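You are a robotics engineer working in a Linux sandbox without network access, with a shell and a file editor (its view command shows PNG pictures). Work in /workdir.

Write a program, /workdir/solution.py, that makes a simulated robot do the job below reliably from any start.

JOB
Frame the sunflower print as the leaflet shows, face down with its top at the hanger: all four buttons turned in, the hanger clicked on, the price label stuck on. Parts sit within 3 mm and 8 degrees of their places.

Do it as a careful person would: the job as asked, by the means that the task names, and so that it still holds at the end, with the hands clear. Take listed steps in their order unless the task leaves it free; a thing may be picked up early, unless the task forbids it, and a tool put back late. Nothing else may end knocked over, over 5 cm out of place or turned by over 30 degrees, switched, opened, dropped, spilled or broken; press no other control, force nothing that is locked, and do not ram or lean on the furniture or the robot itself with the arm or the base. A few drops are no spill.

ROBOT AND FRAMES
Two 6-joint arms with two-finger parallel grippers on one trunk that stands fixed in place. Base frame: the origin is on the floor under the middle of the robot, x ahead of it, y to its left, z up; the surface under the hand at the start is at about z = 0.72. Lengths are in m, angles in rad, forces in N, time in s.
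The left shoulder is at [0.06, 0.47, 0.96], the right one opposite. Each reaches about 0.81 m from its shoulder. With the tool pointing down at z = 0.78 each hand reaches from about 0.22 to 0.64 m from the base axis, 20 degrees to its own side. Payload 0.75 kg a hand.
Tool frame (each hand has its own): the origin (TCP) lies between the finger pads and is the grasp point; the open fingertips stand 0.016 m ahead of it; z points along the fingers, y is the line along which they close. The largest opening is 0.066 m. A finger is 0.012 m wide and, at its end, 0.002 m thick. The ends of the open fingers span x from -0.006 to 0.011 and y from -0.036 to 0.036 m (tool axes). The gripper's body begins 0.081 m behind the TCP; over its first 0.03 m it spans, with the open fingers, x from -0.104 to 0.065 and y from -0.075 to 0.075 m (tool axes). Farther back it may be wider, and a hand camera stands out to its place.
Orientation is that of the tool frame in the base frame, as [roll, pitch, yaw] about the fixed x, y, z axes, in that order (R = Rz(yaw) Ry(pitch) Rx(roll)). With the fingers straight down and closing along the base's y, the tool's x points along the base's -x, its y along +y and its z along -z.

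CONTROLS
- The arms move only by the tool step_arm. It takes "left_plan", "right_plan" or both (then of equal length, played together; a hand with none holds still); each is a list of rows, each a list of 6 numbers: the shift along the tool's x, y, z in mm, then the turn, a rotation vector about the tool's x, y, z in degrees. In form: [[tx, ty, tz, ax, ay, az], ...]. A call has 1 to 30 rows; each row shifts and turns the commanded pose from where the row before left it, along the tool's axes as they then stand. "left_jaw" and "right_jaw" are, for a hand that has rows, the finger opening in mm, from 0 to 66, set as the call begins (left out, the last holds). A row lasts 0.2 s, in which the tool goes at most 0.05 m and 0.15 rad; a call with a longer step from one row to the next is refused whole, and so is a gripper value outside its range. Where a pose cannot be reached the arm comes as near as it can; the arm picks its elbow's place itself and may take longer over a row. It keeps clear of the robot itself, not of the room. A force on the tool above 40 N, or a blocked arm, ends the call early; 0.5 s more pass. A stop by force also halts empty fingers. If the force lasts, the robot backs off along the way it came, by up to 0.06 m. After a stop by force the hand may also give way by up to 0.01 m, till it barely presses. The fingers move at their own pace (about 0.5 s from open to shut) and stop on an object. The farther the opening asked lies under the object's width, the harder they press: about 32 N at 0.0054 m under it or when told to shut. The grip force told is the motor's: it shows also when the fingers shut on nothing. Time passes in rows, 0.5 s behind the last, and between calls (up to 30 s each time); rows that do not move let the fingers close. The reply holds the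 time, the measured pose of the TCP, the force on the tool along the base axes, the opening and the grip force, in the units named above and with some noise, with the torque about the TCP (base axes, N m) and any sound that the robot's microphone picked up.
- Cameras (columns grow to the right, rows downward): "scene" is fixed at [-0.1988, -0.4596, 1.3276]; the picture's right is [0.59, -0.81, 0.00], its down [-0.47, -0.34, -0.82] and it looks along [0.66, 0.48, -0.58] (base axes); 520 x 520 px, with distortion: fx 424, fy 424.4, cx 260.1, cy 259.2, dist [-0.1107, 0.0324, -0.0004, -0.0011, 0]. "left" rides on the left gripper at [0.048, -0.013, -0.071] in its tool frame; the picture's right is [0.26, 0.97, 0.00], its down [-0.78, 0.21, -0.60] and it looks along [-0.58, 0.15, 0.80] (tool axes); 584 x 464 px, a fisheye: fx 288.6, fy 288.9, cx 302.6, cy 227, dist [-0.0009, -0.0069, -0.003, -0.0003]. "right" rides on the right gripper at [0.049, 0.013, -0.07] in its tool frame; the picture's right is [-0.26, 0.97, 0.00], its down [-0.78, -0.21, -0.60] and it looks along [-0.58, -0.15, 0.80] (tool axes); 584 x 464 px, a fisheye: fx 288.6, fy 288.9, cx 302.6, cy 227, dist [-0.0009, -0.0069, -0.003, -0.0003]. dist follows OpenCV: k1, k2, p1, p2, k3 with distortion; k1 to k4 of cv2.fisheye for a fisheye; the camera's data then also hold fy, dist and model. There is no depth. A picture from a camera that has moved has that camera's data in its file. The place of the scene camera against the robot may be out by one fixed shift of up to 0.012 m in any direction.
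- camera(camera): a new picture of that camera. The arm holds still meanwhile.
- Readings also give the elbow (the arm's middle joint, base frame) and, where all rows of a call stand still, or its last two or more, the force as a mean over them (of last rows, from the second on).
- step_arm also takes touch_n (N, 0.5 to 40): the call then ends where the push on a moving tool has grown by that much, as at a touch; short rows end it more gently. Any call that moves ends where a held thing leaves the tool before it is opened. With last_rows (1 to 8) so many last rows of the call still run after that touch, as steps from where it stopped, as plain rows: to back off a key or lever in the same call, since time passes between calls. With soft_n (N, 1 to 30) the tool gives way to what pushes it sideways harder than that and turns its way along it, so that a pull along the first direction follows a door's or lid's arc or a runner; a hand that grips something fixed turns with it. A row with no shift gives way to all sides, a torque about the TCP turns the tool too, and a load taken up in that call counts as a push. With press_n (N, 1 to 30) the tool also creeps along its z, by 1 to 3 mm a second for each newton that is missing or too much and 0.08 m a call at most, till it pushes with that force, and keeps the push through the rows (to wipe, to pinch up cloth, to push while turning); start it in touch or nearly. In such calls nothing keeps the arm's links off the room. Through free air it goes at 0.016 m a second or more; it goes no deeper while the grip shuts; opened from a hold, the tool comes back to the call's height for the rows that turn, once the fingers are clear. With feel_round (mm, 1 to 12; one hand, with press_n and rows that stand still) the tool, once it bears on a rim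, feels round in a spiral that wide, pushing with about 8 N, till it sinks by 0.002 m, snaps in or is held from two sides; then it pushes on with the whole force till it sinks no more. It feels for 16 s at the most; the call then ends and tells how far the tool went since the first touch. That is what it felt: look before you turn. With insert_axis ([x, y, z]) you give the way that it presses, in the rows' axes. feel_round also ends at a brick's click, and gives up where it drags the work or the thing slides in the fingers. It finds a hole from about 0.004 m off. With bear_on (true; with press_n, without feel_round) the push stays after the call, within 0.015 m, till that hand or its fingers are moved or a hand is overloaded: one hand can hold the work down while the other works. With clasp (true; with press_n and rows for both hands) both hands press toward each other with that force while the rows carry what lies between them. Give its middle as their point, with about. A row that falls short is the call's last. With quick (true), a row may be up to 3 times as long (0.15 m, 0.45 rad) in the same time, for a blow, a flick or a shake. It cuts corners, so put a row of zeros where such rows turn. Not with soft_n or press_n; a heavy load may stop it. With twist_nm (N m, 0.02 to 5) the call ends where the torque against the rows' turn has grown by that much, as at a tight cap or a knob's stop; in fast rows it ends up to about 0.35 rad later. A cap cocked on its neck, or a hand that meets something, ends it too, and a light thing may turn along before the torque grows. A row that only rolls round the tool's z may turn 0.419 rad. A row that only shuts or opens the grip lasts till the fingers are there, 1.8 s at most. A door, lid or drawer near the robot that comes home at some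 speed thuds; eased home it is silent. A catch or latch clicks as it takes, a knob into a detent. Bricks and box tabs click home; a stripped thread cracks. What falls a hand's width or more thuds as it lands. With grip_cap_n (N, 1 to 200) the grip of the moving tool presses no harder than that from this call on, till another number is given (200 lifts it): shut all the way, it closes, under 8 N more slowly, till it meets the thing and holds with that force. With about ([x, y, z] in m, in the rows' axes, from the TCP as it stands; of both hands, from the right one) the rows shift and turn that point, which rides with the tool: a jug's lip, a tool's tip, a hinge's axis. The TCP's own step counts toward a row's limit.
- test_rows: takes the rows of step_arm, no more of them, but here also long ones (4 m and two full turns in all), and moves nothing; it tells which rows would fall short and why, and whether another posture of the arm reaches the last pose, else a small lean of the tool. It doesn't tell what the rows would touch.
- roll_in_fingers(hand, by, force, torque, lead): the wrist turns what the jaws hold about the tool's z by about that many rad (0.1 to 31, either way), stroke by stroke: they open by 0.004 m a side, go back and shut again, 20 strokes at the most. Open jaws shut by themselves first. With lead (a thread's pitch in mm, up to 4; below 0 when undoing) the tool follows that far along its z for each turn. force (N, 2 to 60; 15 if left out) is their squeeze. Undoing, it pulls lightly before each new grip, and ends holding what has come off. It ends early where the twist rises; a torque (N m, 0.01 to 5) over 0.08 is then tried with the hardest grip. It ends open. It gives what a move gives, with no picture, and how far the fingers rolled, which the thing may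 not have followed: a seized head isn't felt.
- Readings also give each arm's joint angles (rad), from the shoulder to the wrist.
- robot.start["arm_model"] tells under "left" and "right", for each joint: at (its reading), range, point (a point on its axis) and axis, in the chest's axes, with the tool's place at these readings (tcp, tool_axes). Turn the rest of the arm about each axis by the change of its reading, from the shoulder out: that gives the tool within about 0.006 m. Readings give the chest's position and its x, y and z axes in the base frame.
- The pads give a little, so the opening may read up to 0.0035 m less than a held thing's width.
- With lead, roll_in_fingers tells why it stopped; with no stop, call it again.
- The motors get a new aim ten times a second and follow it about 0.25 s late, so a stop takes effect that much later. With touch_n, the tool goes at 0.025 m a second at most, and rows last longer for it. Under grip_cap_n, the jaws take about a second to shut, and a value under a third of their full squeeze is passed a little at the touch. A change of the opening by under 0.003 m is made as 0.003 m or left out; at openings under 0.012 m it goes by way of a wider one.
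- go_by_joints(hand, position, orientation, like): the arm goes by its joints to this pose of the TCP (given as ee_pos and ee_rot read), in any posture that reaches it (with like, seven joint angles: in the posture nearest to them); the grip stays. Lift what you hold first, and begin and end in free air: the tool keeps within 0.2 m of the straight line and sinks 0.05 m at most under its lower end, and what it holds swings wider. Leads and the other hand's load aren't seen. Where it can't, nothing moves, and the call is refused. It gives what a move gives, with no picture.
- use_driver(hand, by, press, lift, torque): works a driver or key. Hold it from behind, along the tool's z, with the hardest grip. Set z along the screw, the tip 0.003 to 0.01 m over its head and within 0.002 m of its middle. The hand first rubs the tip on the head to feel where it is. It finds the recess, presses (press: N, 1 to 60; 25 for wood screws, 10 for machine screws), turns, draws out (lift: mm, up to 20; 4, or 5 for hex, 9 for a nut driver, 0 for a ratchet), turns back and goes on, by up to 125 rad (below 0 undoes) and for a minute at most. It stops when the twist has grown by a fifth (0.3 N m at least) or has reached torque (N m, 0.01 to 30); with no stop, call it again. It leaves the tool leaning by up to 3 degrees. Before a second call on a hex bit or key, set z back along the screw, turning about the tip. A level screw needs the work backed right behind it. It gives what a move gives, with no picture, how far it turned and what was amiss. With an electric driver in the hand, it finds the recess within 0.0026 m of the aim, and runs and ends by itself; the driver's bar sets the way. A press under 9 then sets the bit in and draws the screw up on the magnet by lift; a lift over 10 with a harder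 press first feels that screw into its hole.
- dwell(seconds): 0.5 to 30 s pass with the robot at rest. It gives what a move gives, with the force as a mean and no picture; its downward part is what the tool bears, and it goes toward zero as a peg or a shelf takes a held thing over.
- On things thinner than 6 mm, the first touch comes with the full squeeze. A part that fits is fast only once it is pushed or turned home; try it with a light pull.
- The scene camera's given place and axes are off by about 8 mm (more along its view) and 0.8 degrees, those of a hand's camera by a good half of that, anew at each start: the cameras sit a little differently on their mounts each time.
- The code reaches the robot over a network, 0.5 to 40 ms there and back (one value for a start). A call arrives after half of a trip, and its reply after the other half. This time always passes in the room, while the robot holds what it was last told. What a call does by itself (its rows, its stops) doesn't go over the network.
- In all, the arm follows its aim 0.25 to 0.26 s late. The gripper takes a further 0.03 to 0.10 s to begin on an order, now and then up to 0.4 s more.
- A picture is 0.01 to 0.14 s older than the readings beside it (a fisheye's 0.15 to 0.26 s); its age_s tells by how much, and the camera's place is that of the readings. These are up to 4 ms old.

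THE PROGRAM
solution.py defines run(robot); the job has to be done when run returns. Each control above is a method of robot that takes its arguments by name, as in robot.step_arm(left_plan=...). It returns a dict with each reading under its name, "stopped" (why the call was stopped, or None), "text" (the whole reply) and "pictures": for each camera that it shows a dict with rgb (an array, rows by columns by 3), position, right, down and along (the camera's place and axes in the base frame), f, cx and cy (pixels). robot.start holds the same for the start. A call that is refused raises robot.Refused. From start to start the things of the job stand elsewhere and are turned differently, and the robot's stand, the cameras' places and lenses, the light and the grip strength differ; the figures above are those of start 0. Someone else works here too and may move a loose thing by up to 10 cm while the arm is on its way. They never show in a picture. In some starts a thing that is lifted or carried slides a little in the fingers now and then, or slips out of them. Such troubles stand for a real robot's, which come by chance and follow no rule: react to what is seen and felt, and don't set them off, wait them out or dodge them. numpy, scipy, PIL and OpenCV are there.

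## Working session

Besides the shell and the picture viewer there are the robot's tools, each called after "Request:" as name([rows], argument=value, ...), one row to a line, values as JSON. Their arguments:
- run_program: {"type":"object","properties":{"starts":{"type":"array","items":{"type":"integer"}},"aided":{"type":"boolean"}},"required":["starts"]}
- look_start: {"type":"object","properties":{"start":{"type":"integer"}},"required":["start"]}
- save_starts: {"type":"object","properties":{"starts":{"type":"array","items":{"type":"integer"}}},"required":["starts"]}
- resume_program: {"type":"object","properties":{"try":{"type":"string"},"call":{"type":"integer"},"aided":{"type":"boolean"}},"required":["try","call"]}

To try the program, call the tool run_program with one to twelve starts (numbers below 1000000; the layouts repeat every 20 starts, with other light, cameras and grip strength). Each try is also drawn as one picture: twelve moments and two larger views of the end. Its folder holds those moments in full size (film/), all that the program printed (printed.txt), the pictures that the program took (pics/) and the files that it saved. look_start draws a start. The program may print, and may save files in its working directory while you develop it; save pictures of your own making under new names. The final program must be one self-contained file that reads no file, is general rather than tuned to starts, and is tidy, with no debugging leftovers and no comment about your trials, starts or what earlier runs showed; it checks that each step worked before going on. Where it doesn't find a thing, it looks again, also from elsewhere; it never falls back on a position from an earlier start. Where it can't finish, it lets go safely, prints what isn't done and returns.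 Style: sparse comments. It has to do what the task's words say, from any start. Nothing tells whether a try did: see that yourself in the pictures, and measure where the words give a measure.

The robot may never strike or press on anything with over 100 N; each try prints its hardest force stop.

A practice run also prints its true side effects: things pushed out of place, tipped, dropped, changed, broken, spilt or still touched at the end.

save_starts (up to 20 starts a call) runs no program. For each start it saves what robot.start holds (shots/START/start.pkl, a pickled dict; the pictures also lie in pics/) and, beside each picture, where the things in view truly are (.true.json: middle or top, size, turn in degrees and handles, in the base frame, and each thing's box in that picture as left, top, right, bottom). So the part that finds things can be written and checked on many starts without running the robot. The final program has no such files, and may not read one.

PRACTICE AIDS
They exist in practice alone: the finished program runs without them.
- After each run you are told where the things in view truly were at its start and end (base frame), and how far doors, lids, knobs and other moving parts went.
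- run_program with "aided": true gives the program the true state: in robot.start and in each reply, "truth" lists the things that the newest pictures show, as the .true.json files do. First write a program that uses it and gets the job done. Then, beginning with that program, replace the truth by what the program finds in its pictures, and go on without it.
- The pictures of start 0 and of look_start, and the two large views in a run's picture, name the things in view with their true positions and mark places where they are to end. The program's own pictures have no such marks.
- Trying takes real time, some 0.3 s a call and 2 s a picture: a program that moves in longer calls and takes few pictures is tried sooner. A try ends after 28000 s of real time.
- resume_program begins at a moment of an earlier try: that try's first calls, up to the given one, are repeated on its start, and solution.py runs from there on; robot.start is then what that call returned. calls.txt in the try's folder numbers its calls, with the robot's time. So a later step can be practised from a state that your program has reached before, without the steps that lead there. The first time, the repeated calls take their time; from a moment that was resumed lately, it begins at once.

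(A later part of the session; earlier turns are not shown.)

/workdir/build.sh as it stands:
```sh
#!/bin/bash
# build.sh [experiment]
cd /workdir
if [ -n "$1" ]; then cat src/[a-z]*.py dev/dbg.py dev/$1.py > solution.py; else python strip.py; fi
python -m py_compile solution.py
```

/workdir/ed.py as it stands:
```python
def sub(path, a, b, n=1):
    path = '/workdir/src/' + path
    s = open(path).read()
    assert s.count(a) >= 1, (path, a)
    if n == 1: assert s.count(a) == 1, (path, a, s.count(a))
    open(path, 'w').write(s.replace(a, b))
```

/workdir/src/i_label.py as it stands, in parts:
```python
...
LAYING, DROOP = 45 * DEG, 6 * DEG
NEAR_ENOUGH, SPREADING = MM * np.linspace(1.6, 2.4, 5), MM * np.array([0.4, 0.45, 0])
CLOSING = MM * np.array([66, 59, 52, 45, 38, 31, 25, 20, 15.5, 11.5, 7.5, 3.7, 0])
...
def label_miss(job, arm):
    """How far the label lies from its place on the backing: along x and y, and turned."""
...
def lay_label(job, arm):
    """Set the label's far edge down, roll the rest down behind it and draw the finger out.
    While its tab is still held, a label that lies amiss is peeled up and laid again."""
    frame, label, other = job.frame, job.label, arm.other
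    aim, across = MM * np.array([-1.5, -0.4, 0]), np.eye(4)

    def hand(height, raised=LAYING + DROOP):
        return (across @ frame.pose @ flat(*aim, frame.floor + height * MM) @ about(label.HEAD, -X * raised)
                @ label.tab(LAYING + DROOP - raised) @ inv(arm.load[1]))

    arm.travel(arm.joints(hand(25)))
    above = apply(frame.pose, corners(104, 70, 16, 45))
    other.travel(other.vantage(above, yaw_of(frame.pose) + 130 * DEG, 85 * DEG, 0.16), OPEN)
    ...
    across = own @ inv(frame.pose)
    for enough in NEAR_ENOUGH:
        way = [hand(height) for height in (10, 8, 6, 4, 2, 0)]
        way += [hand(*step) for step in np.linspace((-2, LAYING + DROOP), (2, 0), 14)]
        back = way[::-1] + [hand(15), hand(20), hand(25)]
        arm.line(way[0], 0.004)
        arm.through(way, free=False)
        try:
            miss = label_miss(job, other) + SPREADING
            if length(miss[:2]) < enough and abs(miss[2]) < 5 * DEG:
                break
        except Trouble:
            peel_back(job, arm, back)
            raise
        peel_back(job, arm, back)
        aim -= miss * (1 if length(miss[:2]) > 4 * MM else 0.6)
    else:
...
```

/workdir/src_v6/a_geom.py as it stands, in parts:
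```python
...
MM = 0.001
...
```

```bash
cd /workdir && python - <<'EOF'
from ed import sub
sub('i_label.py', "NEAR_ENOUGH, SPREADING = MM * np.linspace(1.6, 2.4, 5), MM * np.array([0.4, 0.45, 0])", "NEAR_ENOUGH = MM * np.linspace(1.5, 2.3, 5)")
sub('i_label.py', "label_miss(job, other) + SPREADING", "label_miss(job, other)")
sub('i_label.py', "MM * np.array([-1.5, -0.4, 0])", "MM * np.array([-1.2, -0.2, 0])")
EOF
cat src/f_sheets.py src/g_buttons.py src/h_hanger.py
```

```text
# ---------------------------------------------------------------- the four sheets

SLOPE, STEEP, CANT = 30 * DEG, 60 * DEG, 35 * DEG
CHUTE, PINCHED = 44 * MM, 0.35 * MM
CARRIED = [4 * MM, 4 * MM, 1.5 * MM, 0.02, 0.015, 0.05]
HELD = [2 * MM, 2 * MM, 0.15 * MM, 0.002, 0.002, 0.03]
ASTRAY = [(0, 0, 0, 0), (0, -4, 0, 3), (0, -10, 0, 3), (0, -10, 0, 6), (0, -17, 0, 6),
          (-6, -4, -4, 3), (6, -4, 4, 3), (-12, -4, -6, 3), (12, -4, 6, 3)]
SLID = [about(60 * MM * Y, Z * angle * DEG) @ shift(y=y * MM) for angle in (0, 4, -4, 8, -8) for y in (0, -7, -14, -21)][1:]


def laying(frame, sheet, side=1, offset=(0, 0, 0), slope=SLOPE, roll=0.0):
    """The sheet's pose on the frame, raised about its far corner on that side from where it is to lie."""
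    z = frame.floor
    corner = np.array([51 * MM * side, 76 * MM, z])
    return (shift(*offset) @ about(corner, Y * roll * side) @ about(corner, -X * slope)
            @ shift(z=z + sheet.thickness / 2) @ turn(X * np.pi))


def release(arm, frame, grip):
    """Poses of the open hand in which a sheet's near edge slides down the lower finger and off its tip.
    The finger is canted, so that the edge runs on its corner and does not catch on the pad."""
    far, lower = np.array([0, 76.3 * MM, frame.floor]), np.sign(grip[1, 2])
    tip, upper = TIP + Y * lower * CHUTE / 2, TIP - Y * lower * CHUTE / 2

    def hand(slope, pitch, cant):
        edge = far + 0.152 * heading(-np.pi / 2, slope)
        return (shift(*edge) @ turn(X * (np.pi - pitch)) @ shift(0, -76 * MM, -CHUTE / 2) @ inv(grip)
                @ about(tip, -Z * lower * cant))

    options, slopes = [], np.array([5, 25]) * DEG
    for cant, liking in ((CANT, 4 * MM), (-CANT, 0)):
        least = np.interp((frame.TOP + 5) * MM, [apply(hand(slope, STEEP, cant), tip)[2] for slope in slopes], slopes)
        way = [hand(*step) for step in np.linspace((SLOPE - CHUTE / 0.3, SLOPE, 0), (least, STEEP, cant), 14)]
        way = [frame.pose @ T for T in way + [shift(y=-0.032) @ way[-1]]]
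        headroom = apply(hand(0, STEEP, cant), upper)[2]
        options.append((passable([arm.joints(T) for T in way]) + headroom + liking, way))
    return best(options, 'frame')[0]


def find_sheet(job, sheet):
    sheet.stand(sheet.holder.pose)
    for rise, distance, lost in ((40, 0.2, False), (50, 0.28, False), (60, 0.36, False), (50, 0.28, True)):
        if lost:
            locate(sheet, look_around(job.left) + look_around(job.right))
        arm = job.left if sheet.centre[1] > 0 else job.right
        arm.other.park()
        rim = apply(sheet.pose, outline(corners(*sheet.SIZE, 0), 0.03)[0])
        arm.travel(arm.vantage(rim, yaw_of(sheet.pose) - np.pi / 2, rise * DEG, distance), OPEN)
        view = arm.look()
        before, fits = sheet.holder.pose, []
        for guess in (before, search(sheet, [view], sheet.centre, 0.12, FACING, 4 * MM, 0.7)[1]):
            sheet.stand(guess)
            share = fit(sheet, [view], [0.02, 0.004, 0.02, 0.02, 0.15, 0.02], (12, 8, 5, 3, 2), [sheet.holder])
            fits.append((share, sheet.pose))
        share, sheet.pose = max(fits, key=lambda option: option[0])
        note('find', sheet.name, [round(f[0], 2) for f in fits], sheet.centre, yaw_of(sheet.pose) / DEG)
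        tr(sheet.name)
        keep(view, [sheet])
        if share > 0.7:
            sheet.holder.pose = flat(*apply(sheet.pose, -82 * MM * Y)[:2], yaw_of(sheet.pose))
            return
        sheet.stand(before)
    raise Trouble('the %s was not found' % sheet.name)


def drawn_near(sheet, tip, drag=0.0):
    """The sheet's pose with its holder tipped and slid toward the robot."""
    return sheet.pose @ shift(z=drag * MM) @ about(MM * np.array([0, -82, 34]), X * tip * DEG)


def plan_grasp(job, sheet):
    """An arm and its way to the sheet's top edge. A sheet too far off is tipped into reach and stood up nearer,
    since it would jam in a tilted holder."""
    leans = [(tip, lean) for tip in range(0, 37, 3) for lean in range(0, 2 * tip + 1, 3)]
    options, deeper = [(0,)], 0 if sheet.window else 14 * MM
    for arm, skew, half in itertools.product(job.arms, (0, 15, -15), (1, -1)):
        hold = shift(y=72 * MM - deeper) @ turn(Z * skew * DEG) @ facing(-Y, Z * half) @ shift(-TIP[0])

        def reached(poses):
            return all(leeway(arm.joints(T)) > 0.02 for T in poses)

        def tipping(tip, lean):
            arc = [drawn_near(sheet, tip * (1 - s)) @ about(76 * MM * Y, X * lean * DEG * s) @ shift(y=deeper * s) @ hold
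                   for s in np.linspace(0, 1, tip // 2 + 1)[::-1]]
            return [arc[0] @ shift(z=-0.05)] + arc

        def lifting(tip, drag):
            return [drawn_near(sheet, min(tip, 3), drag) @ shift(y=h) @ hold for h in (0, 0.035 + deeper)]

        tip, lean = next((option for option in leans if reached(tipping(*option))), (None, None))
        drag = next((drag for drag in range(0, 150, 6) if tip is not None and reached(lifting(tip, drag))), None)
        if drag is None:
            continue
        draw = [drawn_near(sheet, *step) @ hold for step in np.linspace((tip, 0), (min(tip, 3), drag), 1 + drag // 5)]
        way = tipping(tip, lean), draw[1:], lifting(tip, drag)[1]
        lay = [job.frame.pose @ laying(job.frame, sheet, offset=Z * h) @ hold for h in (0.03, 0)]
        ease = min(arm.ease([*way[0][:2], draw[0], draw[-1], way[2]], [sheet], 0.04),
                   arm.ease(lay + release(arm, job.frame, inv(hold))[::7], [job.frame, sheet], 0.02, margin=0))
        if ease > 0:
            note('option', arm.side, skew, half, tip, lean, drag, ease)
            options.append((100 + 10 * ease - tip - drag / 4 - abs(skew) / 2, arm, hold, way, drag * MM))
    return best(options, sheet.name)


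def take_sheet(job, sheet):
    holder = sheet.holder
    find_sheet(job, sheet)
    arm, hold, ((above, *arc), draw, lifted), drag = plan_grasp(job, sheet)
    arm.travel(arm.joints(above), 0.04, 0.012)
    arm.settle(above, within=1.5 * MM)
    arm.line(arc[0])
    if len(arc) > 1:
        arm.through(arc[:1] * 2 + arc, 0.016)
    arm.settle(arc[-1], within=1.5 * MM, tries=4)
    arm.grip(0)
    note('gap', arm.gap / MM, change(arc[-1], arm.pose) / MM)
    if not PINCHED < arm.gap < 5 * MM:
        raise Trouble('the fingers missed the %s' % sheet.name)
    if draw:
        arm.through(draw, free=False)
    holder.home, holder.pose = holder.pose if holder.home is None else holder.home, holder.pose @ shift(y=-drag)
    arm.line(lifted, 0.005, free=False)
    trh(sheet)
    if arm.gap < PINCHED or length(change(lifted, arm.pose)[:3]) > 0.015:
        raise Trouble('the %s did not come out of its holder' % sheet.name)
    arm.load, sheet.arm, sheet.known = (sheet, inv(hold)), arm, False


def watch(job, arm, spread, slips=SLID, least=0.4):
    """Measure the frame and the held thing with both cameras, allowing for these slips of it in the fingers."""
    frame, (thing, grip) = job.frame, arm.load
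    own, other = arm.look(), arm.other.look()
    before, eye, fits = frame.pose, other.pose, []
    guesses = [(before, slip) for slip in (np.eye(4), *slips)] + [(seek_frame(frame, own, 0.11, 20)[1], np.eye(4))]
    for frame.pose, slip in guesses:
        other.pose, thing.pose = eye, arm.pose @ grip @ slip
        fits.append((fit_together([frame, thing], [SNUG, spread], own, other), frame.pose, other.pose, thing.pose))
    shares, frame.pose, other.pose, thing.pose = likeliest(fits)
    note('watch', np.array(shares).round(2), (change(grip, inv(arm.pose) @ thing.pose) / MM).round(1),
         'at', (apply(inv(frame.pose), thing.centre) / MM).round(1), 'frame', (frame.centre / MM).round(1), yaw_of(frame.pose) / DEG)
    trl(thing.name)
    keep(own, [frame, thing])
    keep(other, [frame, thing])
    if shares[0] < 0.55:
        frame.pose = before
        raise Trouble('the frame is no longer where it was')
    if shares[1] < least:
        arm.load = arm.load if arm.gap > PINCHED else None
        raise Trouble('the %s is not seen in the hand' % thing.name)
    arm.load = (thing, inv(arm.pose) @ thing.pose)


def enter(job, arm, side):
    """Lower one far corner into the rebate, push it into the frame's corner, and bring the other one down."""
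    frame, (sheet, _) = job.frame, arm.load
    depth = frame.TOP - frame.floor / MM
    sunk, roll = depth - 7, 0.11

    def hand(x, y, z, tilt=roll):
        return frame.pose @ laying(frame, sheet, side, MM * np.array([x * side, y, z]), roll=tilt) @ inv(arm.load[1])

    corner = MM * np.array([51 * side, -76, 0])
    for height, within in ((depth + 3, 1.2), (max(sunk, 0) + 0.5, 0.8)):
        goal = hand(-4, -6, height)
        arm.line(goal, 0.004)
        arm.settle(goal, apply(arm.load[1], corner), within * MM)
        watch(job, arm, HELD)
    way = [hand(*step) for step in np.linspace((-4, -6, sunk, roll), (2, 1, sunk, roll), 6)[1:]]
    way += [hand(*step) for step in np.linspace((2, 1, sunk, roll), (4, 2, sunk, 0), 7)[1:]]
    way += [hand(*step) for step in np.linspace((4, 2, sunk, 0), (3.5, 3.5, min(sunk / 2, 0), 0), 3)[1:]]
    arm.through(way, free=False)
    watch(job, arm, HELD)
    edge = apply(inv(frame.pose) @ sheet.pose, corners(*sheet.SIZE, sheet.thickness / 2 / MM)[:2])
    note('entered', ((edge - Z * frame.floor) / MM).round(1).tolist())
    return edge[:, 2].max() < frame.floor + max(2.5, depth - 4) * MM


def bring_sheet(job, sheet):
    """Take the sheet and set its far edge into the rebate."""
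    frame = job.frame
    place_frame(job, FILLING, 16, 10)
    if not (sheet.arm and sheet.arm.load):
        take_sheet(job, sheet)
    arm = sheet.arm
    arm.travel(arm.joints(frame.pose @ laying(frame, sheet, offset=Z * 0.035) @ inv(arm.load[1])))
    overlook(job, arm.other, 0.03)
    watch(job, arm, CARRIED)
    side = 1 if frame.centre[1] > 0 else -1
    for side in (side, side, -side):
        try:
            if enter(job, arm, side):
                return
            note('NOT ENTERED')
        except Trouble:
            if arm.load:
                raise
            return withdraw(job)


def let_down(job, arm):
    frame, (sheet, grip) = job.frame, arm.load
    *way, out = release(arm, frame, grip)
    arm.load, sheet.contrast = None, sheet.laid
    arm.grip(CHUTE)
    arm.through(way, free=False)
    arm.line(out, 0.0015)
    arm.line(out @ shift(z=-0.06), jaw=OPEN)


def seated(job, sheet):
    """Measure the sheet on the frame with both cameras; tells whether it lies flat in the rebate."""
    frame, arm, fits = job.frame, sheet.arm, []
    rim = apply(frame.pose, outline(corners(120, 170, 16), 0.03)[0])
    arm.travel(arm.vantage(rim, yaw_of(frame.pose) + (-90 - 35 * arm.sign) * DEG, 48 * DEG, 0.2), OPEN)
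    overlook(job, arm.other)
    own, other = arm.look(), arm.other.look()
    seat, spread = laying(frame, sheet, slope=0), np.repeat([5 * MM, 0.04], 3)
    spot_frame(frame, own)
    fit_together([frame], [SNUG], own, other)
    for x, y, yaw, slope in ASTRAY:
        sheet.pose = frame.pose @ flat(x * MM, y * MM, yaw * DEG, 0) @ laying(frame, sheet, slope=slope * DEG)
        fits.append((fit(sheet, [own, other], spread, (10, 6, 4, 3, 2), [frame]), sheet.pose))
    sheet.pose = likeliest(fits)[1]
    shares = fit_together([frame, sheet], [SNUG, spread], own, other, (4, 3, 2, 1.5))
    miss = apply(inv(frame.pose) @ sheet.pose, corners(*sheet.SIZE, 0)) - apply(seat, corners(*sheet.SIZE, 0))
    note('inspect', np.round(shares, 2), np.round([f[0] for f in fits], 2), 'xy', (miss.mean(0)[:2] / MM).round(1), 'z', (miss[:, 2] / MM).round(1), 'frame', (frame.centre / MM).round(1))
    keep(own, [frame, sheet])
    keep(other, [frame, sheet])
    trl(sheet.name)
    if min(shares) < 0.5:
        raise Trouble('the %s does not lie on the frame' % sheet.name)
    return miss[:, 2].max() < 0.65 * (frame.TOP * MM - frame.floor)


def coax(job, sheet, outward, height):
    """Slide both fingertips over a rail, pushing the sheet's edge off it."""
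    frame, arm, options = job.frame, sheet.arm, []
    wall = np.abs(outward[:2]) @ frame.REBATE / 2 * MM
    rim = apply(inv(frame.pose) @ sheet.pose, corners(*sheet.SIZE, 0))
    edge = max(rim @ outward)
    backed = rim[rim @ outward < 0, 2].max() < frame.TOP * MM + sheet.thickness / 2 - MM
    jaw = OPEN if outward[0] else 0.046
    for half, lean in itertools.product((1, -1), (0, 10, 20, 30)):
        touch = turn(np.cross(Z, outward) * -lean * DEG) @ facing(-Z, np.cross(Z, outward) * half)
        touch = touch @ shift(*-TIP + X * 5.5 * MM * np.sign(touch[:3, 0] @ outward))
        stop = wall - (4 if backed else 1) * MM + sheet.thickness * np.tan((lean + 10) * DEG)
        steps = (edge + 5 * MM, 0.035), (edge + 5 * MM, height + MM), (stop, height), (wall + 5 * MM, 0.035)
        poses = [frame.pose @ shift(*outward * far + Z * (frame.TOP * MM + up)) @ touch for far, up in steps]
        options.append((arm.ease(poses, [frame], jaw, margin=0) * (1 - lean / 35), poses))
    above, start, end, away = best(options, sheet.name)[0]
    arm.other.park()
    arm.travel(arm.joints(above), jaw, 0.01)
    arm.line(start, 0.006)
    arm.settle(start, within=0.7 * MM)
    arm.line(end, 0.002, free=False)
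    note('coax', outward, edge / MM, backed, apply(inv(frame.pose) @ arm.pose, TIP) / MM, apply(inv(frame.pose) @ end, TIP) / MM)
    arm.line(away)


def seat_sheet(job, sheet):
    """Let the sheet down and coax it until it lies flat."""
    frame, heights = job.frame, [0, -1, 0.5, -2, 0, -1, 1]
    sides, urge = np.array([X, -X, Y, -Y]), np.array([3.0, 3.0, 1.0, 1.0])
    if sheet.arm.load:
        checkpoint(job, 'entered%d' % len(frame.filled))
        let_down(job, sheet.arm)
    while not seated(job, sheet):
        if not heights:
            raise Trouble('the %s did not sink into the frame' % sheet.name)
        rim = apply(inv(frame.pose) @ sheet.pose, corners(*sheet.SIZE, 0))
        over = (rim @ sides.T).max(0) - np.repeat(frame.REBATE, 2) / 2 * MM
        raised = (rim[:, 2] - rim[:, 2].mean()) @ (rim @ sides.T > 0)
        k = ((over + 0.3 * raised) * urge).argmax()
        urge[k] /= 2
        coax(job, sheet, sides[k], heights.pop(0) * MM)
    frame.filled.append(sheet)


def put_back(job, sheet):
    """Slide a holder that was drawn near back toward its place."""
    holder, arm = sheet.holder, sheet.arm
    if length(holder.centre - holder.home[:3, 3]) < 0.028:
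        return
    for _ in range(3):
        arm.other.park()
        top = apply(holder.pose, corners(124, 68, 22))
        arm.travel(arm.vantage(top, yaw_of(holder.pose) - np.pi / 2, 60 * DEG, 0.22), OPEN)
        yaws = yaw_of(holder.pose) + np.arange(-24, 25, 1.5) * DEG
        view = arm.look()
        score, found = search(holder, [view], holder.centre, 0.035, yaws, 1.5 * MM)
        way = change(found, holder.home)
        note('holder', score, found[:2, 3], yaw_of(found) / DEG, 'way', way[:2] / MM, way[5] / DEG)
        trh(sheet)
        keep(view, [])
        if score < 0.3:
            raise Trouble('the %s was not found' % holder.name)
        holder.pose = found
        if length(way[:2]) < 0.036 and abs(way[5]) < 20 * DEG:
            return
        spots = [(shift(0, y * MM, z * MM), merit) for y, z, merit in ((-42, 19, 1), (16, 22, 0.6), (-18, 22, 0.4))]
        slide(job, holder, spots, holder.home @ shift(y=-0.014))
    raise Trouble('the %s did not slide back' % holder.name)


# ---------------------------------------------------------------- the buttons

TURNED, ENOUGH = 94 * DEG, 86 * DEG
AJAR, BEARING = 19 * MM, 9 * MM


def button_angle(frame, button, view):
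    """Measure the button; tells how far it is turned in."""
    seat, angles = frame.pose @ button.seat, np.arange(-21, 112, 3) * DEG
    tab = MM * np.array([(x, y, 1.5) for x in (8, 11, 14, 17) for y in (-2.5, 0, 2.5)]
                        + [(x, 0, z) for x in (9, 12, 15) for z in (5, 9)])
    uv = view.project(np.array([apply(seat @ turn(Z * angle), tab) for angle in angles]))
    score = (sample(brass(view.colours()), uv) * view.sees(uv)).mean(1)
    button.pose = seat @ turn(Z * np.average(angles, weights=np.maximum(score - 0.7 * score.max(), 0) + 1e-9))
    share = fit(button, [view], [2 * MM, 2 * MM, 0.3 * MM, 0.002, 0.002, 0.2], (8, 5, 3, 2, 2))
    note('button', button.name, score.max(), share, yaw_of(inv(seat) @ button.pose) / DEG, 'true', ROBOT[0].truth.get(button.name.replace('button', 'turn button'), {}).get('now'))
    if score.max() < 0.4 or share < 0.5:
        raise Trouble('the %s is not seen' % button.name)
    return yaw_of(inv(seat) @ button.pose)


def turn_button(job, button):
    """Pinch the button's fin and turn it about its rivet, bearing down so that the frame stays."""
    frame, options = job.frame, []

    def look_from(angle):
        arm.travel(arm.joints(shift(z=0.04) @ frame.pose @ button.seat @ turn(Z * angle) @ hold), OPEN)
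        return button_angle(frame, button, check_frame(job, arm))

    place_frame(job, FILLING, 45, 35)
    for arm, half, lean in itertools.product(job.arms, (1, -1), (0, 15, -15, 25, -25, 35, -35)):
        hold = shift((12 - lean / 15) * MM, 0, 3.5 * MM) @ turn(Y * lean * DEG) @ facing(-Z, Y * half)
        hold = hold @ shift(*-TIP) @ shift(z=-5 * MM * abs(np.sin(lean * DEG)))
        arc = [frame.pose @ button.seat @ turn(Z * angle) @ hold for angle in np.linspace(0, TURNED, 5)]
        poses = [shift(z=0.04) @ arc[0], *arc, shift(z=0.04) @ arc[-1]]
        options.append((arm.ease(poses, [frame], AJAR, margin=0) * (1 - abs(lean) / 55), arm, hold))
    arm, hold = best(options, button.name)
    arm.other.park()
    angle = look_from(0)
    for more in (0, 3 * DEG, 6 * DEG, 9 * DEG):
        if angle > ENOUGH:
            break
        for height in (0.012, 0):
            arm.line(shift(z=height) @ button.pose @ hold, 0.005, AJAR)
            arm.settle(shift(z=height) @ button.pose @ hold, within=MM, tries=5)
        arm.grip(0)
        note('fin', arm.gap / MM)
        if arm.gap < 0.01:
            steps = np.linspace(0, TURNED + more - angle, 4 + int((TURNED - angle) / (6 * DEG)))
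            arm.through([button.pose @ flat(0, 0, step, -BEARING) @ hold for step in (0, 0, *steps)], free=False)
        else:
            hold = shift(z=2 * MM) @ hold
        arm.grip(max(AJAR, arm.gap + 4 * MM))
        arm.line(shift(z=0.04) @ arm.pose)
        angle = look_from(np.pi / 2)
    arm.park()
    if angle <= ENOUGH:
        raise Trouble('the %s did not turn in' % button.name)


# ---------------------------------------------------------------- the hanger

SEAT = shift(0, -91.6 * MM, 16.2 * MM) @ turn(Z * np.pi)
LYING = [5 * MM, 3 * MM, 5 * MM, 0.02, 0.3, 0.02]
GRIPPED = [0.2 * MM, 1.5 * MM, 1.5 * MM, 0.1, 0.005, 0.005]
ALL_ROUND = np.arange(0, 360, 10) * DEG


def pinch(lean, half, y, z):
    """The hand's pose on the hanger, closing along its plate and leaning from its z toward its y."""
    return facing(-heading(np.pi / 2, (90 - lean) * DEG), X * half, MM * np.array([0, y, z])) @ shift(*-TIP)


SLANTED = pinch(48, -1, 1.3, 10.2)
TIPPED = [about(9 * MM * Z, X * angle * DEG) @ shift(y=y * MM) for angle in (0, -12, -24, 12) for y in (0, -2.5, 2.5)][1:]


def centred(grip):
    """The nearest pose in the hand that lies squarely between the pads."""
    x, z = Y * np.sign(grip[1, 0]), unit(grip[:3, 2] * (1, 0, 1))
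    return facing(z, np.cross(z, x), grip[:3, 3] * (1, 0, 1))


def spot_hanger(hanger, view, centre, radius):
    score, T = search(hanger, [view], centre, radius, ALL_ROUND, 1.5 * MM)
    fits = []
    for half in (0, np.pi):
        hanger.pose = T @ about(-5 * MM * Y, Z * half) @ hanger.ON_SIDE
        fits.append((fit(hanger, [view], LYING, (10, 6, 4, 3, 2, 1.5)), hanger.pose))
    share, T = max(fits, key=lambda option: option[0])
    hanger.pose = flat(*T[:2, 3], yaw_of(T), T[2, 3] - 5 * MM) @ hanger.ON_SIDE
    note('hanger', score, [round(float(f[0]), 2) for f in fits], apply(hanger.pose, 2.5 * MM * Z), yaw_of(hanger.pose) / DEG)
    keep(view, [hanger])
    tr('picture hanger')
    hanger.known = score > 0.4 and share > 0.55
    return hanger.known


def glints(frame, view):
    """Places on the table with a patch of brass colour, the largest first."""
    xs, ys = np.arange(0.18, 0.65, 2 * MM), np.arange(-0.3, 0.5, 2 * MM)
    plane = np.stack(np.broadcast_arrays(xs[:, None], ys, TABLE + 5 * MM), -1)
    tint = sample(brass(view.colours()) * view.free, view.project(plane))
    tint *= length(plane - view.pose[:3, 3]) < 0.42
    tint *= outside(block(-76, 76, -101, 101, -50, 50), apply(inv(frame.pose), plane)) > 4 * MM
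    mass = cv2.GaussianBlur(tint.astype(np.float32), (0, 0), 4)
    peaks = (mass == cv2.dilate(mass, np.ones((21, 21)))) & (mass > 0.06)
    note('glints', (plane[peaks][:, :2] / MM).round().tolist(), mass[peaks].round(2))
    keep(view, [])
    return plane[peaks][np.argsort(-mass[peaks])][:3]


def find_hanger(job, arm):
    hanger = job.hanger
    hanger.known = False
    for spot in ((0.34, 0.22), (0.34, 0.35), (0.45, 0.2), (0.3, 0.05)):
        arm.travel(arm.vantage(np.r_[spot, TABLE] + corners(160, 220, 0), np.pi, 65 * DEG, 0.24), OPEN)
        for place in glints(job.frame, arm.look()):
            arm.travel(arm.vantage(place + corners(50, 50, 0), np.pi, 65 * DEG, 0.15), OPEN)
            if spot_hanger(hanger, arm.look(), place, 0.03):
                return
    raise Trouble('the hanger was not found')


def pinch_ease(job, arm, T, hold, jaw):
    """How comfortably the hanger is reached where it lies; the fingers may come close to what is around it."""
    down = shift(z=TABLE + 5 * MM - T[2, 3]) @ T @ hold
    return arm.ease([shift(z=0.03) @ down, down], [job.hanger], jaw, margin=-4 * MM)


def take_hanger(job, arm, hold, jaw):
    hanger = job.hanger
    arm.travel(arm.joints(shift(z=0.03) @ hanger.pose @ hold), OPEN, 0.012)
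    if not spot_hanger(hanger, arm.look(), hanger.centre, 0.012):
        raise Trouble('the hanger is no longer where it was')
    goal = hanger.pose @ hold
    for height in (0.012, 0):
        arm.line(shift(z=height) @ goal, 0.005, jaw)
        arm.settle(shift(z=height) @ goal, within=0.7 * MM)
    arm.grip(0)
    note('gap', arm.gap / MM)
    if abs(arm.gap - (jaw - 0.016)) > 3 * MM:
        raise Trouble('the fingers missed the hanger')
    arm.load, hanger.home, hanger.known = (hanger, centred(inv(arm.pose) @ hanger.pose)), hanger.pose, False
    arm.line(shift(z=0.04) @ goal, 0.008, free=False)


def lay_hanger(job, arm, goal):
    down = goal @ inv(arm.load[1])
    arm.travel(arm.joints(shift(z=0.035) @ down), margin=0.012)
    arm.line(shift(z=MM) @ down, 0.006, free=False)
    arm.load = None
    job.hanger.stand(goal)
    arm.grip(arm.gap + 0.016)
    arm.line(shift(z=0.03) @ down)
    arm.grip(OPEN)


def turn_hanger(job, arm):
    """Lay the hanger where it can be taken at a slant."""
    hanger, options = job.hanger, []
    for x, y, yaw, half in itertools.product((0.39, 0.41), (0.15, 0.17), (-90, -75), (1, -1)):
        goal, hold = flat(x, y + job.frame.centre[1], yaw * DEG) @ hanger.ON_SIDE, pinch(90, half, -2.5, 0.75)
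        eases = [pinch_ease(job, arm, T, hold, 0.055) for T in (hanger.pose, goal)]
        options.append((min(*eases, pinch_ease(job, arm, goal, SLANTED, 0.037)), goal, hold))
    goal, hold = best(options, hanger.name)
    take_hanger(job, arm, hold, 0.055)
    lay_hanger(job, arm, goal)
    if not spot_hanger(hanger, arm.look(), hanger.centre, 0.02):
        raise Trouble('the hanger did not come to lie as it should')


def beside_seat(job, arm):
    seat = apply(job.frame.pose @ SEAT, corners(50, 20, 5))
    arm.travel(arm.vantage(seat, yaw_of(job.frame.pose) + 20 * DEG, 35 * DEG, 0.16), OPEN)


def hanger_height(job, arm):
    """How far the hanger stands above its seat, as both cameras see it."""
    frame, hanger = job.frame, job.hanger
    hanger.pose = frame.pose @ SEAT @ shift(z=1.5 * MM)
    own, other = arm.look(), arm.other.look()
    shares = fit_together([frame, hanger], [SNUG, np.repeat([3 * MM, 0.1], 3)], own, other)
    note('placed', np.round(shares, 2), (change(frame.pose @ SEAT, hanger.pose) / MM).round(1))
    trl('picture hanger')
    keep(own, [frame, hanger])
    keep(other, [frame, hanger])
    if min(shares) < 0.4:
        raise Trouble('the hanger is not on its plate')
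    return change(frame.pose @ SEAT, hanger.pose)[2]


def insert_hanger(job, arm):
    """Set the pegs into the holes of the frame's plate and let go."""
    frame, hanger = job.frame, job.hanger

    def hand(height):
        return frame.pose @ SEAT @ shift(z=height * MM) @ inv(arm.load[1])

    def lower(height, tries):
        arm.settle(hand(height), apply(arm.load[1], -6 * MM * Z), tries=tries)

    def measure():
        watch(job, arm, GRIPPED, TIPPED, 0.7)
        arm.load = (hanger, centred(arm.load[1]))
        slipped = change(SLANTED @ shift(*TIP), inv(arm.load[1]) @ shift(*TIP))
        note('slipped', (slipped / MM).round(1))
        if length(slipped[:3]) > 5 * MM or length(slipped[3:]) > 15 * DEG:
            raise Trouble('the hanger has slid in the fingers')

    arm.snapped = arm.other.snapped = False
    arm.travel(arm.joints(hand(30)), margin=0.012)
    check_frame(job, arm)
    beside_seat(job, arm.other)
    measure()
    for _ in range(8):
        floor = arm.floor.copy()
        arm.line(hand(12), 0.004)
        for height in (12, 8):
            lower(height, 10)
            measure()
        for height in (5, 2):
            lower(height, 5)
        measure()
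        arm.floor = floor
        note('to seat', (change(frame.pose @ SEAT, hanger.pose) / MM).round(1))
        if change(frame.pose @ SEAT, hanger.pose)[2] < 4.3 * MM:
            break
    else:
        raise Trouble('the pegs did not find their holes')
    arm.load = None
    arm.grip(0.05)
    arm.line(shift(z=0.035) @ arm.pose, 0.006)
    arm.grip(OPEN)
    if hanger_height(job, arm) > 4.3 * MM:
        raise Trouble('the pegs are not in their holes')


def set_hanger(job):
    hanger, arm = job.hanger, job.left
    place_frame(job, HANGING, 18, 20)
    try:
        if not arm.load:
            find_hanger(job, arm)
            if pinch_ease(job, arm, hanger.pose, SLANTED, 0.037) < 0.1:
                turn_hanger(job, arm)
            take_hanger(job, arm, SLANTED, 0.037)
            checkpoint(job, 'hanger_taken')
        insert_hanger(job, arm)
    finally:
        if arm.load:
            arm.line(shift(z=0.02) @ arm.pose, free=False)
            lay_hanger(job, arm, hanger.home)


def click_hanger(job):
    dab(job, [apply(SEAT, 11 * MM * Z)], 0.012, range(10, 46, 5)).park()
    trl('picture hanger')
    if not job.left.snapped:
        raise Trouble('the hanger did not click')
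```

```bash
cd /workdir && ./build.sh && wc solution.py && sed -n 1,134p solution.py && cat src/c_vision.py
```

```text
 2080 12394 93271 solution.py
"""Frame the sunflower print with two arms, guided by the cameras on their hands."""
import itertools
from contextlib import suppress

import cv2
import numpy as np
from scipy.sparse.csgraph import dijkstra
from scipy.spatial import cKDTree
from scipy.spatial.transform import Rotation

MM = 0.001
DEG = np.pi / 180
TABLE = 0.72
X, Y, Z = np.eye(3)


class Trouble(Exception):
    """A step did not go as it should."""


# ---------------------------------------------------------------- geometry

def length(v):
    return np.linalg.norm(v, axis=-1)


def unit(v):
    v = np.asarray(v, float)
    return v / (length(v)[..., None] + 1e-12)


def pose(R=np.eye(3), p=(0, 0, 0)):
    T = np.eye(4)
    T[:3, :3], T[:3, 3] = R, p
    return T


def shift(x=0.0, y=0.0, z=0.0):
    return pose(p=(x, y, z))


def turn(vector):
    return pose(Rotation.from_rotvec(vector).as_matrix())


def flat(x, y, yaw, z=TABLE):
    return shift(x, y, z) @ turn(Z * yaw)


def yaw_of(T):
    return np.arctan2(T[1, 0], T[0, 0])


def wrap(angle):
    return (angle + np.pi) % (2 * np.pi) - np.pi


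def facing(z, y, p=(0, 0, 0)):
    z = unit(z)
    x = unit(np.cross(y, z))
    return pose(np.c_[x, np.cross(z, x), z], p)


def heading(azimuth, elevation):
    return np.array([np.cos(azimuth) * np.cos(elevation), np.sin(azimuth) * np.cos(elevation), np.sin(elevation)])


def inv(T):
    return pose(T[:3, :3].T, -T[:3, :3].T @ T[:3, 3])


def apply(T, P):
    return np.asarray(P, float) @ T[:3, :3].T + T[:3, 3]


def nudge(T, step):
    return T @ shift(*step[:3]) @ turn(step[3:])


def change(A, B):
    D = inv(A) @ B
    return np.r_[D[:3, 3], Rotation.from_matrix(D[:3, :3]).as_rotvec()]


def between(poses, step):
    """Poses at even steps along straight lines through the given ones."""
    way = []
    for a, b in zip(poses, poses[1:]):
        whole = change(a, b)
        n = int(max(length(whole[:3]), 0.15 * length(whole[3:])) / step) + 1
        way += [nudge(a, whole * (k + 1) / n) for k in range(n)]
    return way


def about(point, vector):
    return shift(*point) @ turn(vector) @ shift(*-np.asarray(point))


def adjoint(T):
    R = T[:3, :3]
    return np.block([[R, np.cross(T[:3, 3], R.T).T], [np.zeros((3, 3)), R]])


def spin(axis, angle):
    i, j = (axis + 1) % 3, (axis + 2) % 3
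    R = np.zeros(np.shape(angle) + (3, 3))
    R[..., axis, axis] = 1
    R[..., i, i] = R[..., j, j] = np.cos(angle)
    R[..., j, i], R[..., i, j] = np.sin(angle), -np.sin(angle)
    return R


def slab(near, far):
    """Corners of a solid between two sections (z, x0, x1, y0, y1) given in mm."""
    return MM * np.array([[[(x, y, s[0]) for y in s[3:5]] for x in s[1:3]] for s in (near, far)])


def block(x0, x1, y0, y1, z0, z1):
    return slab((z0, x0, x1, y0, y1), (z1, x0, x1, y0, y1))


def skin(solid, step):
    """Points spread over the surface of a solid."""
    counts = [int(np.ceil(length(np.diff(solid, axis=k)).max() / step)) + 1 for k in range(3)]
    weights = [np.linspace((1, 0), (0, 1), n) for n in counts]
    points = np.einsum('ia,jb,kc,abcx->ijkx', *weights, solid)
    outer = np.ones(counts, bool)
    outer[1:-1, 1:-1, 1:-1] = False
    return points[outer]


def outside(solid, P):
    """How far points lie outside an upright block."""
    return np.maximum(solid[0, 0, 0] - P, P - solid[1, 1, 1]).max(-1)


# ---------------------------------------------------------------- seeing

WOOD = np.array([225.0, 188.0, 120.0])
SIGHT = unit((-0.24, 0.0, 1.0))
FINGER_LINES = MM * np.array([[(8.9, 0.01, 16.2), (-1.1, -0.21, 15.75)], [(-0.77, -0.35, 17.7), (-23.0, 5.83, -43.3)],
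                              [(16.64, 20.18, -26.3), (7.74, 1.19, 17.7)]])


def camera_pose(picture):
    u, _, v = np.linalg.svd(np.c_[picture['right'], picture['down'], picture['along']])
    return pose(u @ v, picture['position'])


def sample(image, uv):
    flat_uv = uv.reshape(-1, uv.shape[-2], 2).astype(np.float32)
    out = cv2.remap(image, flat_uv, None, cv2.INTER_LINEAR, borderMode=cv2.BORDER_REPLICATE)
    return out.reshape(uv.shape[:-1] + image.shape[2:])


def ramp(value, low, high):
    return np.clip((value - low) / (high - low), 0, 1)


def strung(a, b, step=3 * MM, trim=0.04):
    """Points along an edge, and its direction at each."""
    s = np.linspace(trim, 1 - trim, max(int(length(b - a) / step), 3))[:, None]
    return a + s * (b - a), np.tile(unit(b - a), (len(s), 1))


def shadowed(P, eye, solids):
    """Which points are hidden from the eye by upright blocks."""
    low, high = (np.array([part[k, k, k] for part in solids]) for k in (0, 1))
    ray = np.where(np.abs(eye - P) < 1e-9, 1e-9, eye - P)[:, None]
    a, b = (low + 2e-4 - P[:, None]) / ray, (high - 2e-4 - P[:, None]) / ray
    enter, leave = np.minimum(a, b).max(2), np.maximum(a, b).min(2)
    return ((leave > np.maximum(enter, 0)) & (enter < 1)).any(1)


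class View:
    """A picture from a hand's fisheye camera, with its colours set by those of the table."""

    def __init__(self, arm, picture):
        self.arm = arm
        self.focal = np.array([picture['f'], picture.get('fy', picture['f'])])
        self.centre = np.array([picture['cx'], picture['cy']])
        self.bend = np.r_[picture['dist'][3::-1], 1.0]
        self.raw = backward(arm.shoulder, camera_pose(picture) @ inv(arm.lens))
        self.gap = arm.gap
        self.rival = arm.other.solids()
        self.rgb = np.asarray(picture['rgb'], np.float32)
        self.place()
        self.balance()

    def balance(self):
        """The colour cast is learnt from the camera's first pictures; the brightness is set anew for each."""
        arm, smooth = self.arm, cv2.GaussianBlur(self.rgb, (0, 0), 2)[self.free] + 1
        r, g, b = np.log(smooth / np.median(arm.casts or [WOOD], axis=0)).T
        slack, burnt = 1 if arm.casts else 2.2, smooth[:, 0] > 248
        wood = (np.abs(b - g) < 0.16 * slack) & ((np.abs(r - g) < 0.07 * slack) | burnt) & (smooth[:, 1] > 110)
        if (wood & ~burnt).sum() > 15000 and len(arm.casts) < 7:
            colour = np.median(smooth[wood & ~burnt], axis=0)
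            arm.casts.append(colour / colour[1])
        if wood.sum() > 4000:
            arm.level = np.median(smooth[wood, 1])
        cast = np.median(arm.casts or [WOOD], axis=0)
        self.rgb *= np.float32(WOOD / cast * cast[1] / arm.level)

    def place(self):
        arm = self.arm
        q = self.raw + arm.offset
        self.pose = forward(arm.shoulder, q) @ arm.mount
        rows, columns = self.rgb.shape[:2]
        mask = np.zeros((rows, columns), np.uint8)
        cv2.circle(mask, (columns // 2, rows // 2), columns // 2, 1, -1)
        mask[:4] = mask[-4:] = mask[:, :4] = mask[:, -4:] = 0
        own = [apply(arm.at(q), part) for part in hand_solids(self.gap)[:6]]
        for part in own + self.rival:
            P = apply(inv(self.pose), skin(part, 0.01))
            P = P[P[:, 2] > 0.2 * length(P)]
            if len(P) > 3:
                cv2.fillConvexPoly(mask, cv2.convexHull(self.pixels(P).round().astype(np.int32)), 0)
        self.free = cv2.erode(mask, np.ones((5, 5), np.uint8)) > 0

    def colours(self):
        """Brightness relative to the table, and the logarithms of red and blue over green."""
        r, g, b = np.moveaxis(cv2.GaussianBlur(self.rgb, (0, 0), 1) + 4, -1, 0)
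        return g / WOOD[1], np.log(r / g), np.log(b / g)

    def pixels(self, P):
        side = np.hypot(P[..., 0], P[..., 1]) + 1e-12
        angle = np.arctan2(side, P[..., 2])
        radius = angle * np.polyval(self.bend, np.minimum(angle ** 2, 2.5))
        return P[..., :2] * (radius / side)[..., None] * self.focal + self.centre

    def project(self, P):
        return self.pixels(apply(inv(self.pose), P))

    def sees(self, uv):
        return sample(self.free.astype(np.float32), uv) > 0.99

    def crossings(self, image, P, D, sign, reach):
        """Find the edges near the camera-frame points P, running along D, that brighten to the side given by sign."""
        uv = self.pixels(P)
        along = unit(self.pixels(P + D * MM) - uv)
        across = along[:, ::-1] * (1, -1)
        s = np.arange(-reach - 1.5, reach + 1.6, 0.5)
        line = uv[:, None] + s[:, None] * across[:, None]
        profile = sum(sample(image, line + k * along[:, None]) for k in (-1.2, 0, 1.2)) / 3
        rise = (profile[:, 4:] - profile[:, :-4]) * sign[:, None]
        peak = (rise[:, 1:-1] >= rise[:, :-2]) & (rise[:, 1:-1] > rise[:, 2:])
        worth = peak * np.sqrt(np.maximum(rise[:, 1:-1], 0)) * (1 - 0.4 * (s[3:-3] / reach) ** 2)
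        row, k = np.arange(len(uv)), worth.argmax(1)
        a, b, c = rise[row, k], rise[row, k + 1], rise[row, k + 2]
        at = s[k + 3] + 0.25 * np.clip((a - c) / np.minimum(a - 2 * b + c, -1e-6), -1, 1)
        return uv, across, at, b * (worth[row, k] > 0)

    def equations(self, image, T, P, D, sign, reach, faint):
        """Normal equations for a step of the camera-frame pose T toward the edges seen, and the share that fits."""
        C = apply(T, P)
        uv, across, at, rise = self.crossings(image, C, D @ T[:3, :3].T, sign, reach)
        slope = np.stack([((self.pixels(C + 1e-5 * e) - uv) * across).sum(1) for e in T[:3, :3].T], 1) / 1e-5
        J = np.c_[slope, np.cross(P, slope)]
        weight = ramp(rise, faint, 4 * faint) / (1 + (at / max(reach / 4, 0.5)) ** 2)
        return J.T @ (J * weight[:, None]), J.T @ (at * weight), (rise > faint) & (np.abs(at) < 1)

    def clues(self, thing, reach, blockers=()):
        T = inv(self.pose) @ thing.pose
        eye = inv(T)[:3, 3]
        P, D, sign = thing.edges(eye)
        if not len(P):
            return np.zeros((6, 6)), np.zeros(6), np.zeros(0, bool)
        keep = ~shadowed(P, eye, thing.solids) & self.sees(self.pixels(apply(T, P)))
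        for other in blockers:
            if other is not thing:
                B = inv(other.pose) @ thing.pose
                keep &= ~shadowed(apply(B, P), apply(B, eye), other.solids)
        if keep.sum() < 6:
            return np.zeros((6, 6)), np.zeros(6), np.zeros(0, bool)
        image = self.rgb @ np.float32(thing.shade(eye))
        return self.equations(image, T, P[keep], D[keep], sign[keep], reach, thing.faint)


def fit(thing, views, spread, reaches=(6, 4, 3, 2, 2), blockers=()):
    """Move the thing's pose onto its edges in the views. Returns the share of them that are seen where they belong."""
    start, prior = thing.pose, np.diag(np.asarray(spread, float) ** -2)
    for reach in np.repeat(reaches, 2):
        A, b, hits = zip(*(view.clues(thing, reach, blockers) for view in views))
        thing.firmness = sum(A) + prior
        thing.pose = nudge(thing.pose, np.linalg.solve(thing.firmness, sum(b) - prior @ change(start, thing.pose)))
    hits = np.concatenate(hits)
    return hits.sum() / max(len(hits), thing.least)


def likeliest(fits):
    """Of fits that begin with their shares, the best; the first, which is the expected one, wins a near tie."""
    return max(fits, key=lambda option: np.sum(option[0]) + 0.05 * (option is fits[0]))


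def fit_together(things, spreads, own, other, reaches=(10, 6, 4, 3, 2, 1.5)):
    """Fit things in the views of both hands. The other hand's camera is placed by what it sees."""
    n, origin = len(things), things[0].pose
    starts, eye, drift = [thing.pose for thing in things], other.pose, np.zeros(6)
    prior = np.diag(np.concatenate([*spreads, np.repeat([3 * MM, 0.01], 3)]) ** -2)
    for reach in np.repeat(reaches, 2):
        A, hits = prior.copy(), [[] for _ in things]
        b = -prior @ np.concatenate([change(T, thing.pose) for T, thing in zip(starts, things)] + [drift])
        for (k, thing), view in itertools.product(enumerate(things), (own, other)):
            J = np.eye(6, 6 * n + 6, 6 * k)
            J[:, -6:] = adjoint(inv(thing.pose) @ origin) * (view is other)
            firmness, pull, hit = view.clues(thing, reach, things)
            A, b = A + J.T @ firmness @ J, b + J.T @ pull
            hits[k].extend(hit)
        steps = np.linalg.solve(A, b).reshape(-1, 6)
        for thing, step in zip(things, steps):
            thing.pose = nudge(thing.pose, step)
        drift += steps[-1]
        other.pose = origin @ inv(nudge(origin, drift)) @ eye
    return [sum(hit) / max(len(hit), thing.least) for hit, thing in zip(hits, things)]


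def search(thing, views, centre, radius, yaws, grid=3 * MM, seen=0.25):
    """Best place on the table for the thing's pattern of coloured marks, and how well it scores from 0 to 1."""
    P, weight = thing.marks()
    border = int(length(P[:, :2]).max() / grid) + 2
    nx, ny = (2 * int(r / grid) + 1 for r in np.broadcast_to(radius, 2))
    xs, ys = (c + grid * (np.arange(n + 2 * border) - border - n // 2) for c, n in zip(centre, (nx, ny)))
    tints = [np.dstack([thing.tint(view.colours()) * view.free, view.free]).astype(np.float32) for view in views]
    layers = {}
    for z in set(P[:, 2]):
        plane = np.stack(np.broadcast_arrays(xs[:, None], ys, TABLE + z), -1)
        layers[z] = sum(sample(tint, view.project(plane)) for tint, view in zip(tints, views))
    best = (-1.0, None)
    for yaw in yaws:
        cells = np.rint(apply(turn(Z * yaw), P)[:, :2] / grid).astype(int) + border
        sums = np.zeros((2, nx, ny, 2), np.float32)
        for (i, j), z, w in zip(cells, P[:, 2], weight):
            sums[int(w < 0)] += abs(w) * layers[z][i:i + nx, j:j + ny]
        enough = seen * len(views) * np.array([weight[weight > 0].sum(), -weight[weight < 0].sum()])
        share = sums[..., 0] / np.maximum(sums[..., 1], enough[:, None, None])
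        score = cv2.GaussianBlur(share[0] - share[1], (3, 3), 0)
        i, j = np.unravel_index(score.argmax(), score.shape)
        if score[i, j] > best[0]:
            best = (score[i, j], flat(xs[i + border], ys[j + border], yaw))
    return best


def finger_mount(arm, views):
    """Where the camera sits relative to the fingers, from their outline in the mean of several pictures."""
    view = views[-1]
    image = 16 * np.sqrt(np.mean([v.rgb.mean(2) for v in views], axis=0))
    lines = [strung(*((line + Y * view.gap / 2) * (1, s, 1)), step=1.5 * MM) + (-s,)
             for s in (1, -1) for line in FINGER_LINES]
    P, D = (np.concatenate([line[k] for line in lines]) for k in (0, 1))
    sign = np.concatenate([[line[2]] * len(line[0]) for line in lines])
    start = inv(shift(-2 * MM, 0, 2 * MM) @ arm.lens)
    steps = MM * np.array(list(itertools.product(np.arange(-18, 19, 1.5), range(-15, 16), np.arange(-21, 22, 1.5))))
    C = apply(start, P[::3] + steps[:, None])
    uv = view.pixels(C)
    across = unit(view.pixels(C + D[::3] @ start[:3, :3].T * MM) - uv)[..., ::-1] * (1, -1) * sign[::3, None]
    smooth = cv2.GaussianBlur(image, (0, 0), 1.5)
    contrast = np.sqrt(np.maximum(sample(smooth, uv + 2.5 * across) - sample(smooth, uv - 2.5 * across), 0))
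    T = start @ shift(*steps[contrast.mean(1).argmax()])
    prior = np.diag(np.repeat([5 * MM, 0.1 * DEG], 3) ** -2)
    for reach in (6, 6, 4, 3, 2, 2):
        A, b, hits = view.equations(image, T, P, D, sign, reach, 6)
        T = nudge(T, np.linalg.solve(A + prior, b - prior @ change(start, T)))
    note('fingers', hits.mean(), change(arm.lens, inv(T)) / MM)
    if hits.mean() < 0.6:
        raise Trouble('the %s camera does not make out its fingers' % arm.side)
    return inv(T)


def calibrate(arms, sightings, frame):
    """Set the joint offsets, camera mounts and the frame's place that best explain the sightings of the frame.
    Returns the largest error left, in standard deviations."""
    spread = np.r_[np.tile(np.repeat([0.02, 5 * MM], 6), 2), 0.1, 0.1, 0.3]
    slack = np.diag(np.repeat([0.4 * MM, 1.5 * MM], 3) ** 2)
    roots = [np.linalg.cholesky(np.linalg.inv(slack + np.linalg.inv(firmness))).T for *_, firmness in sightings]

    def unpack(x):
        return ({arm: (x[12 * k:12 * k + 6], nudge(arm.lens, x[12 * k + 6:12 * k + 12])) for k, arm in enumerate(arms)},
                flat(*frame.centre[:2] + x[24:26], yaw_of(frame.pose) + x[26]))

    def errors(x):
        model, place = unpack(x)
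        out = [root @ change(seen, inv(forward(arm.shoulder, raw + model[arm][0]) @ model[arm][1]) @ place)
               for root, (arm, raw, seen, _) in zip(roots, sightings)]
        for arm in arms:
            if arm.outline is not None:
                out.append(change(np.eye(4), model[arm][1] @ inv(arm.outline)) / np.repeat([1 * MM, 6 * MM], 3))
        return np.array(out)

    x = np.zeros(len(spread))
    for k in range(6):
        e = errors(x)
        J = np.stack([(errors(x + 1e-6 * d) - e) / 1e-6 for d in np.eye(len(x))], -1)
        weight = 1 / np.sqrt(1 + (length(e)[:, None] / 5) ** 2 * (k > 1))
        J, e = (J * weight[..., None]).reshape(-1, len(x)), (e * weight).ravel()
        x -= np.linalg.solve(J.T @ J + np.diag(spread ** -2), J.T @ e + x * spread ** -2)
    worst = length(errors(x)).max()
    note('calibrated', length(errors(x)).round(1))
    model, frame.pose = unpack(x)
    for arm in arms:
        arm.offset, arm.mount = model[arm]
        if arm.outline is not None:
            arm.fingers = arm.mount @ inv(arm.outline)
    return worst
```

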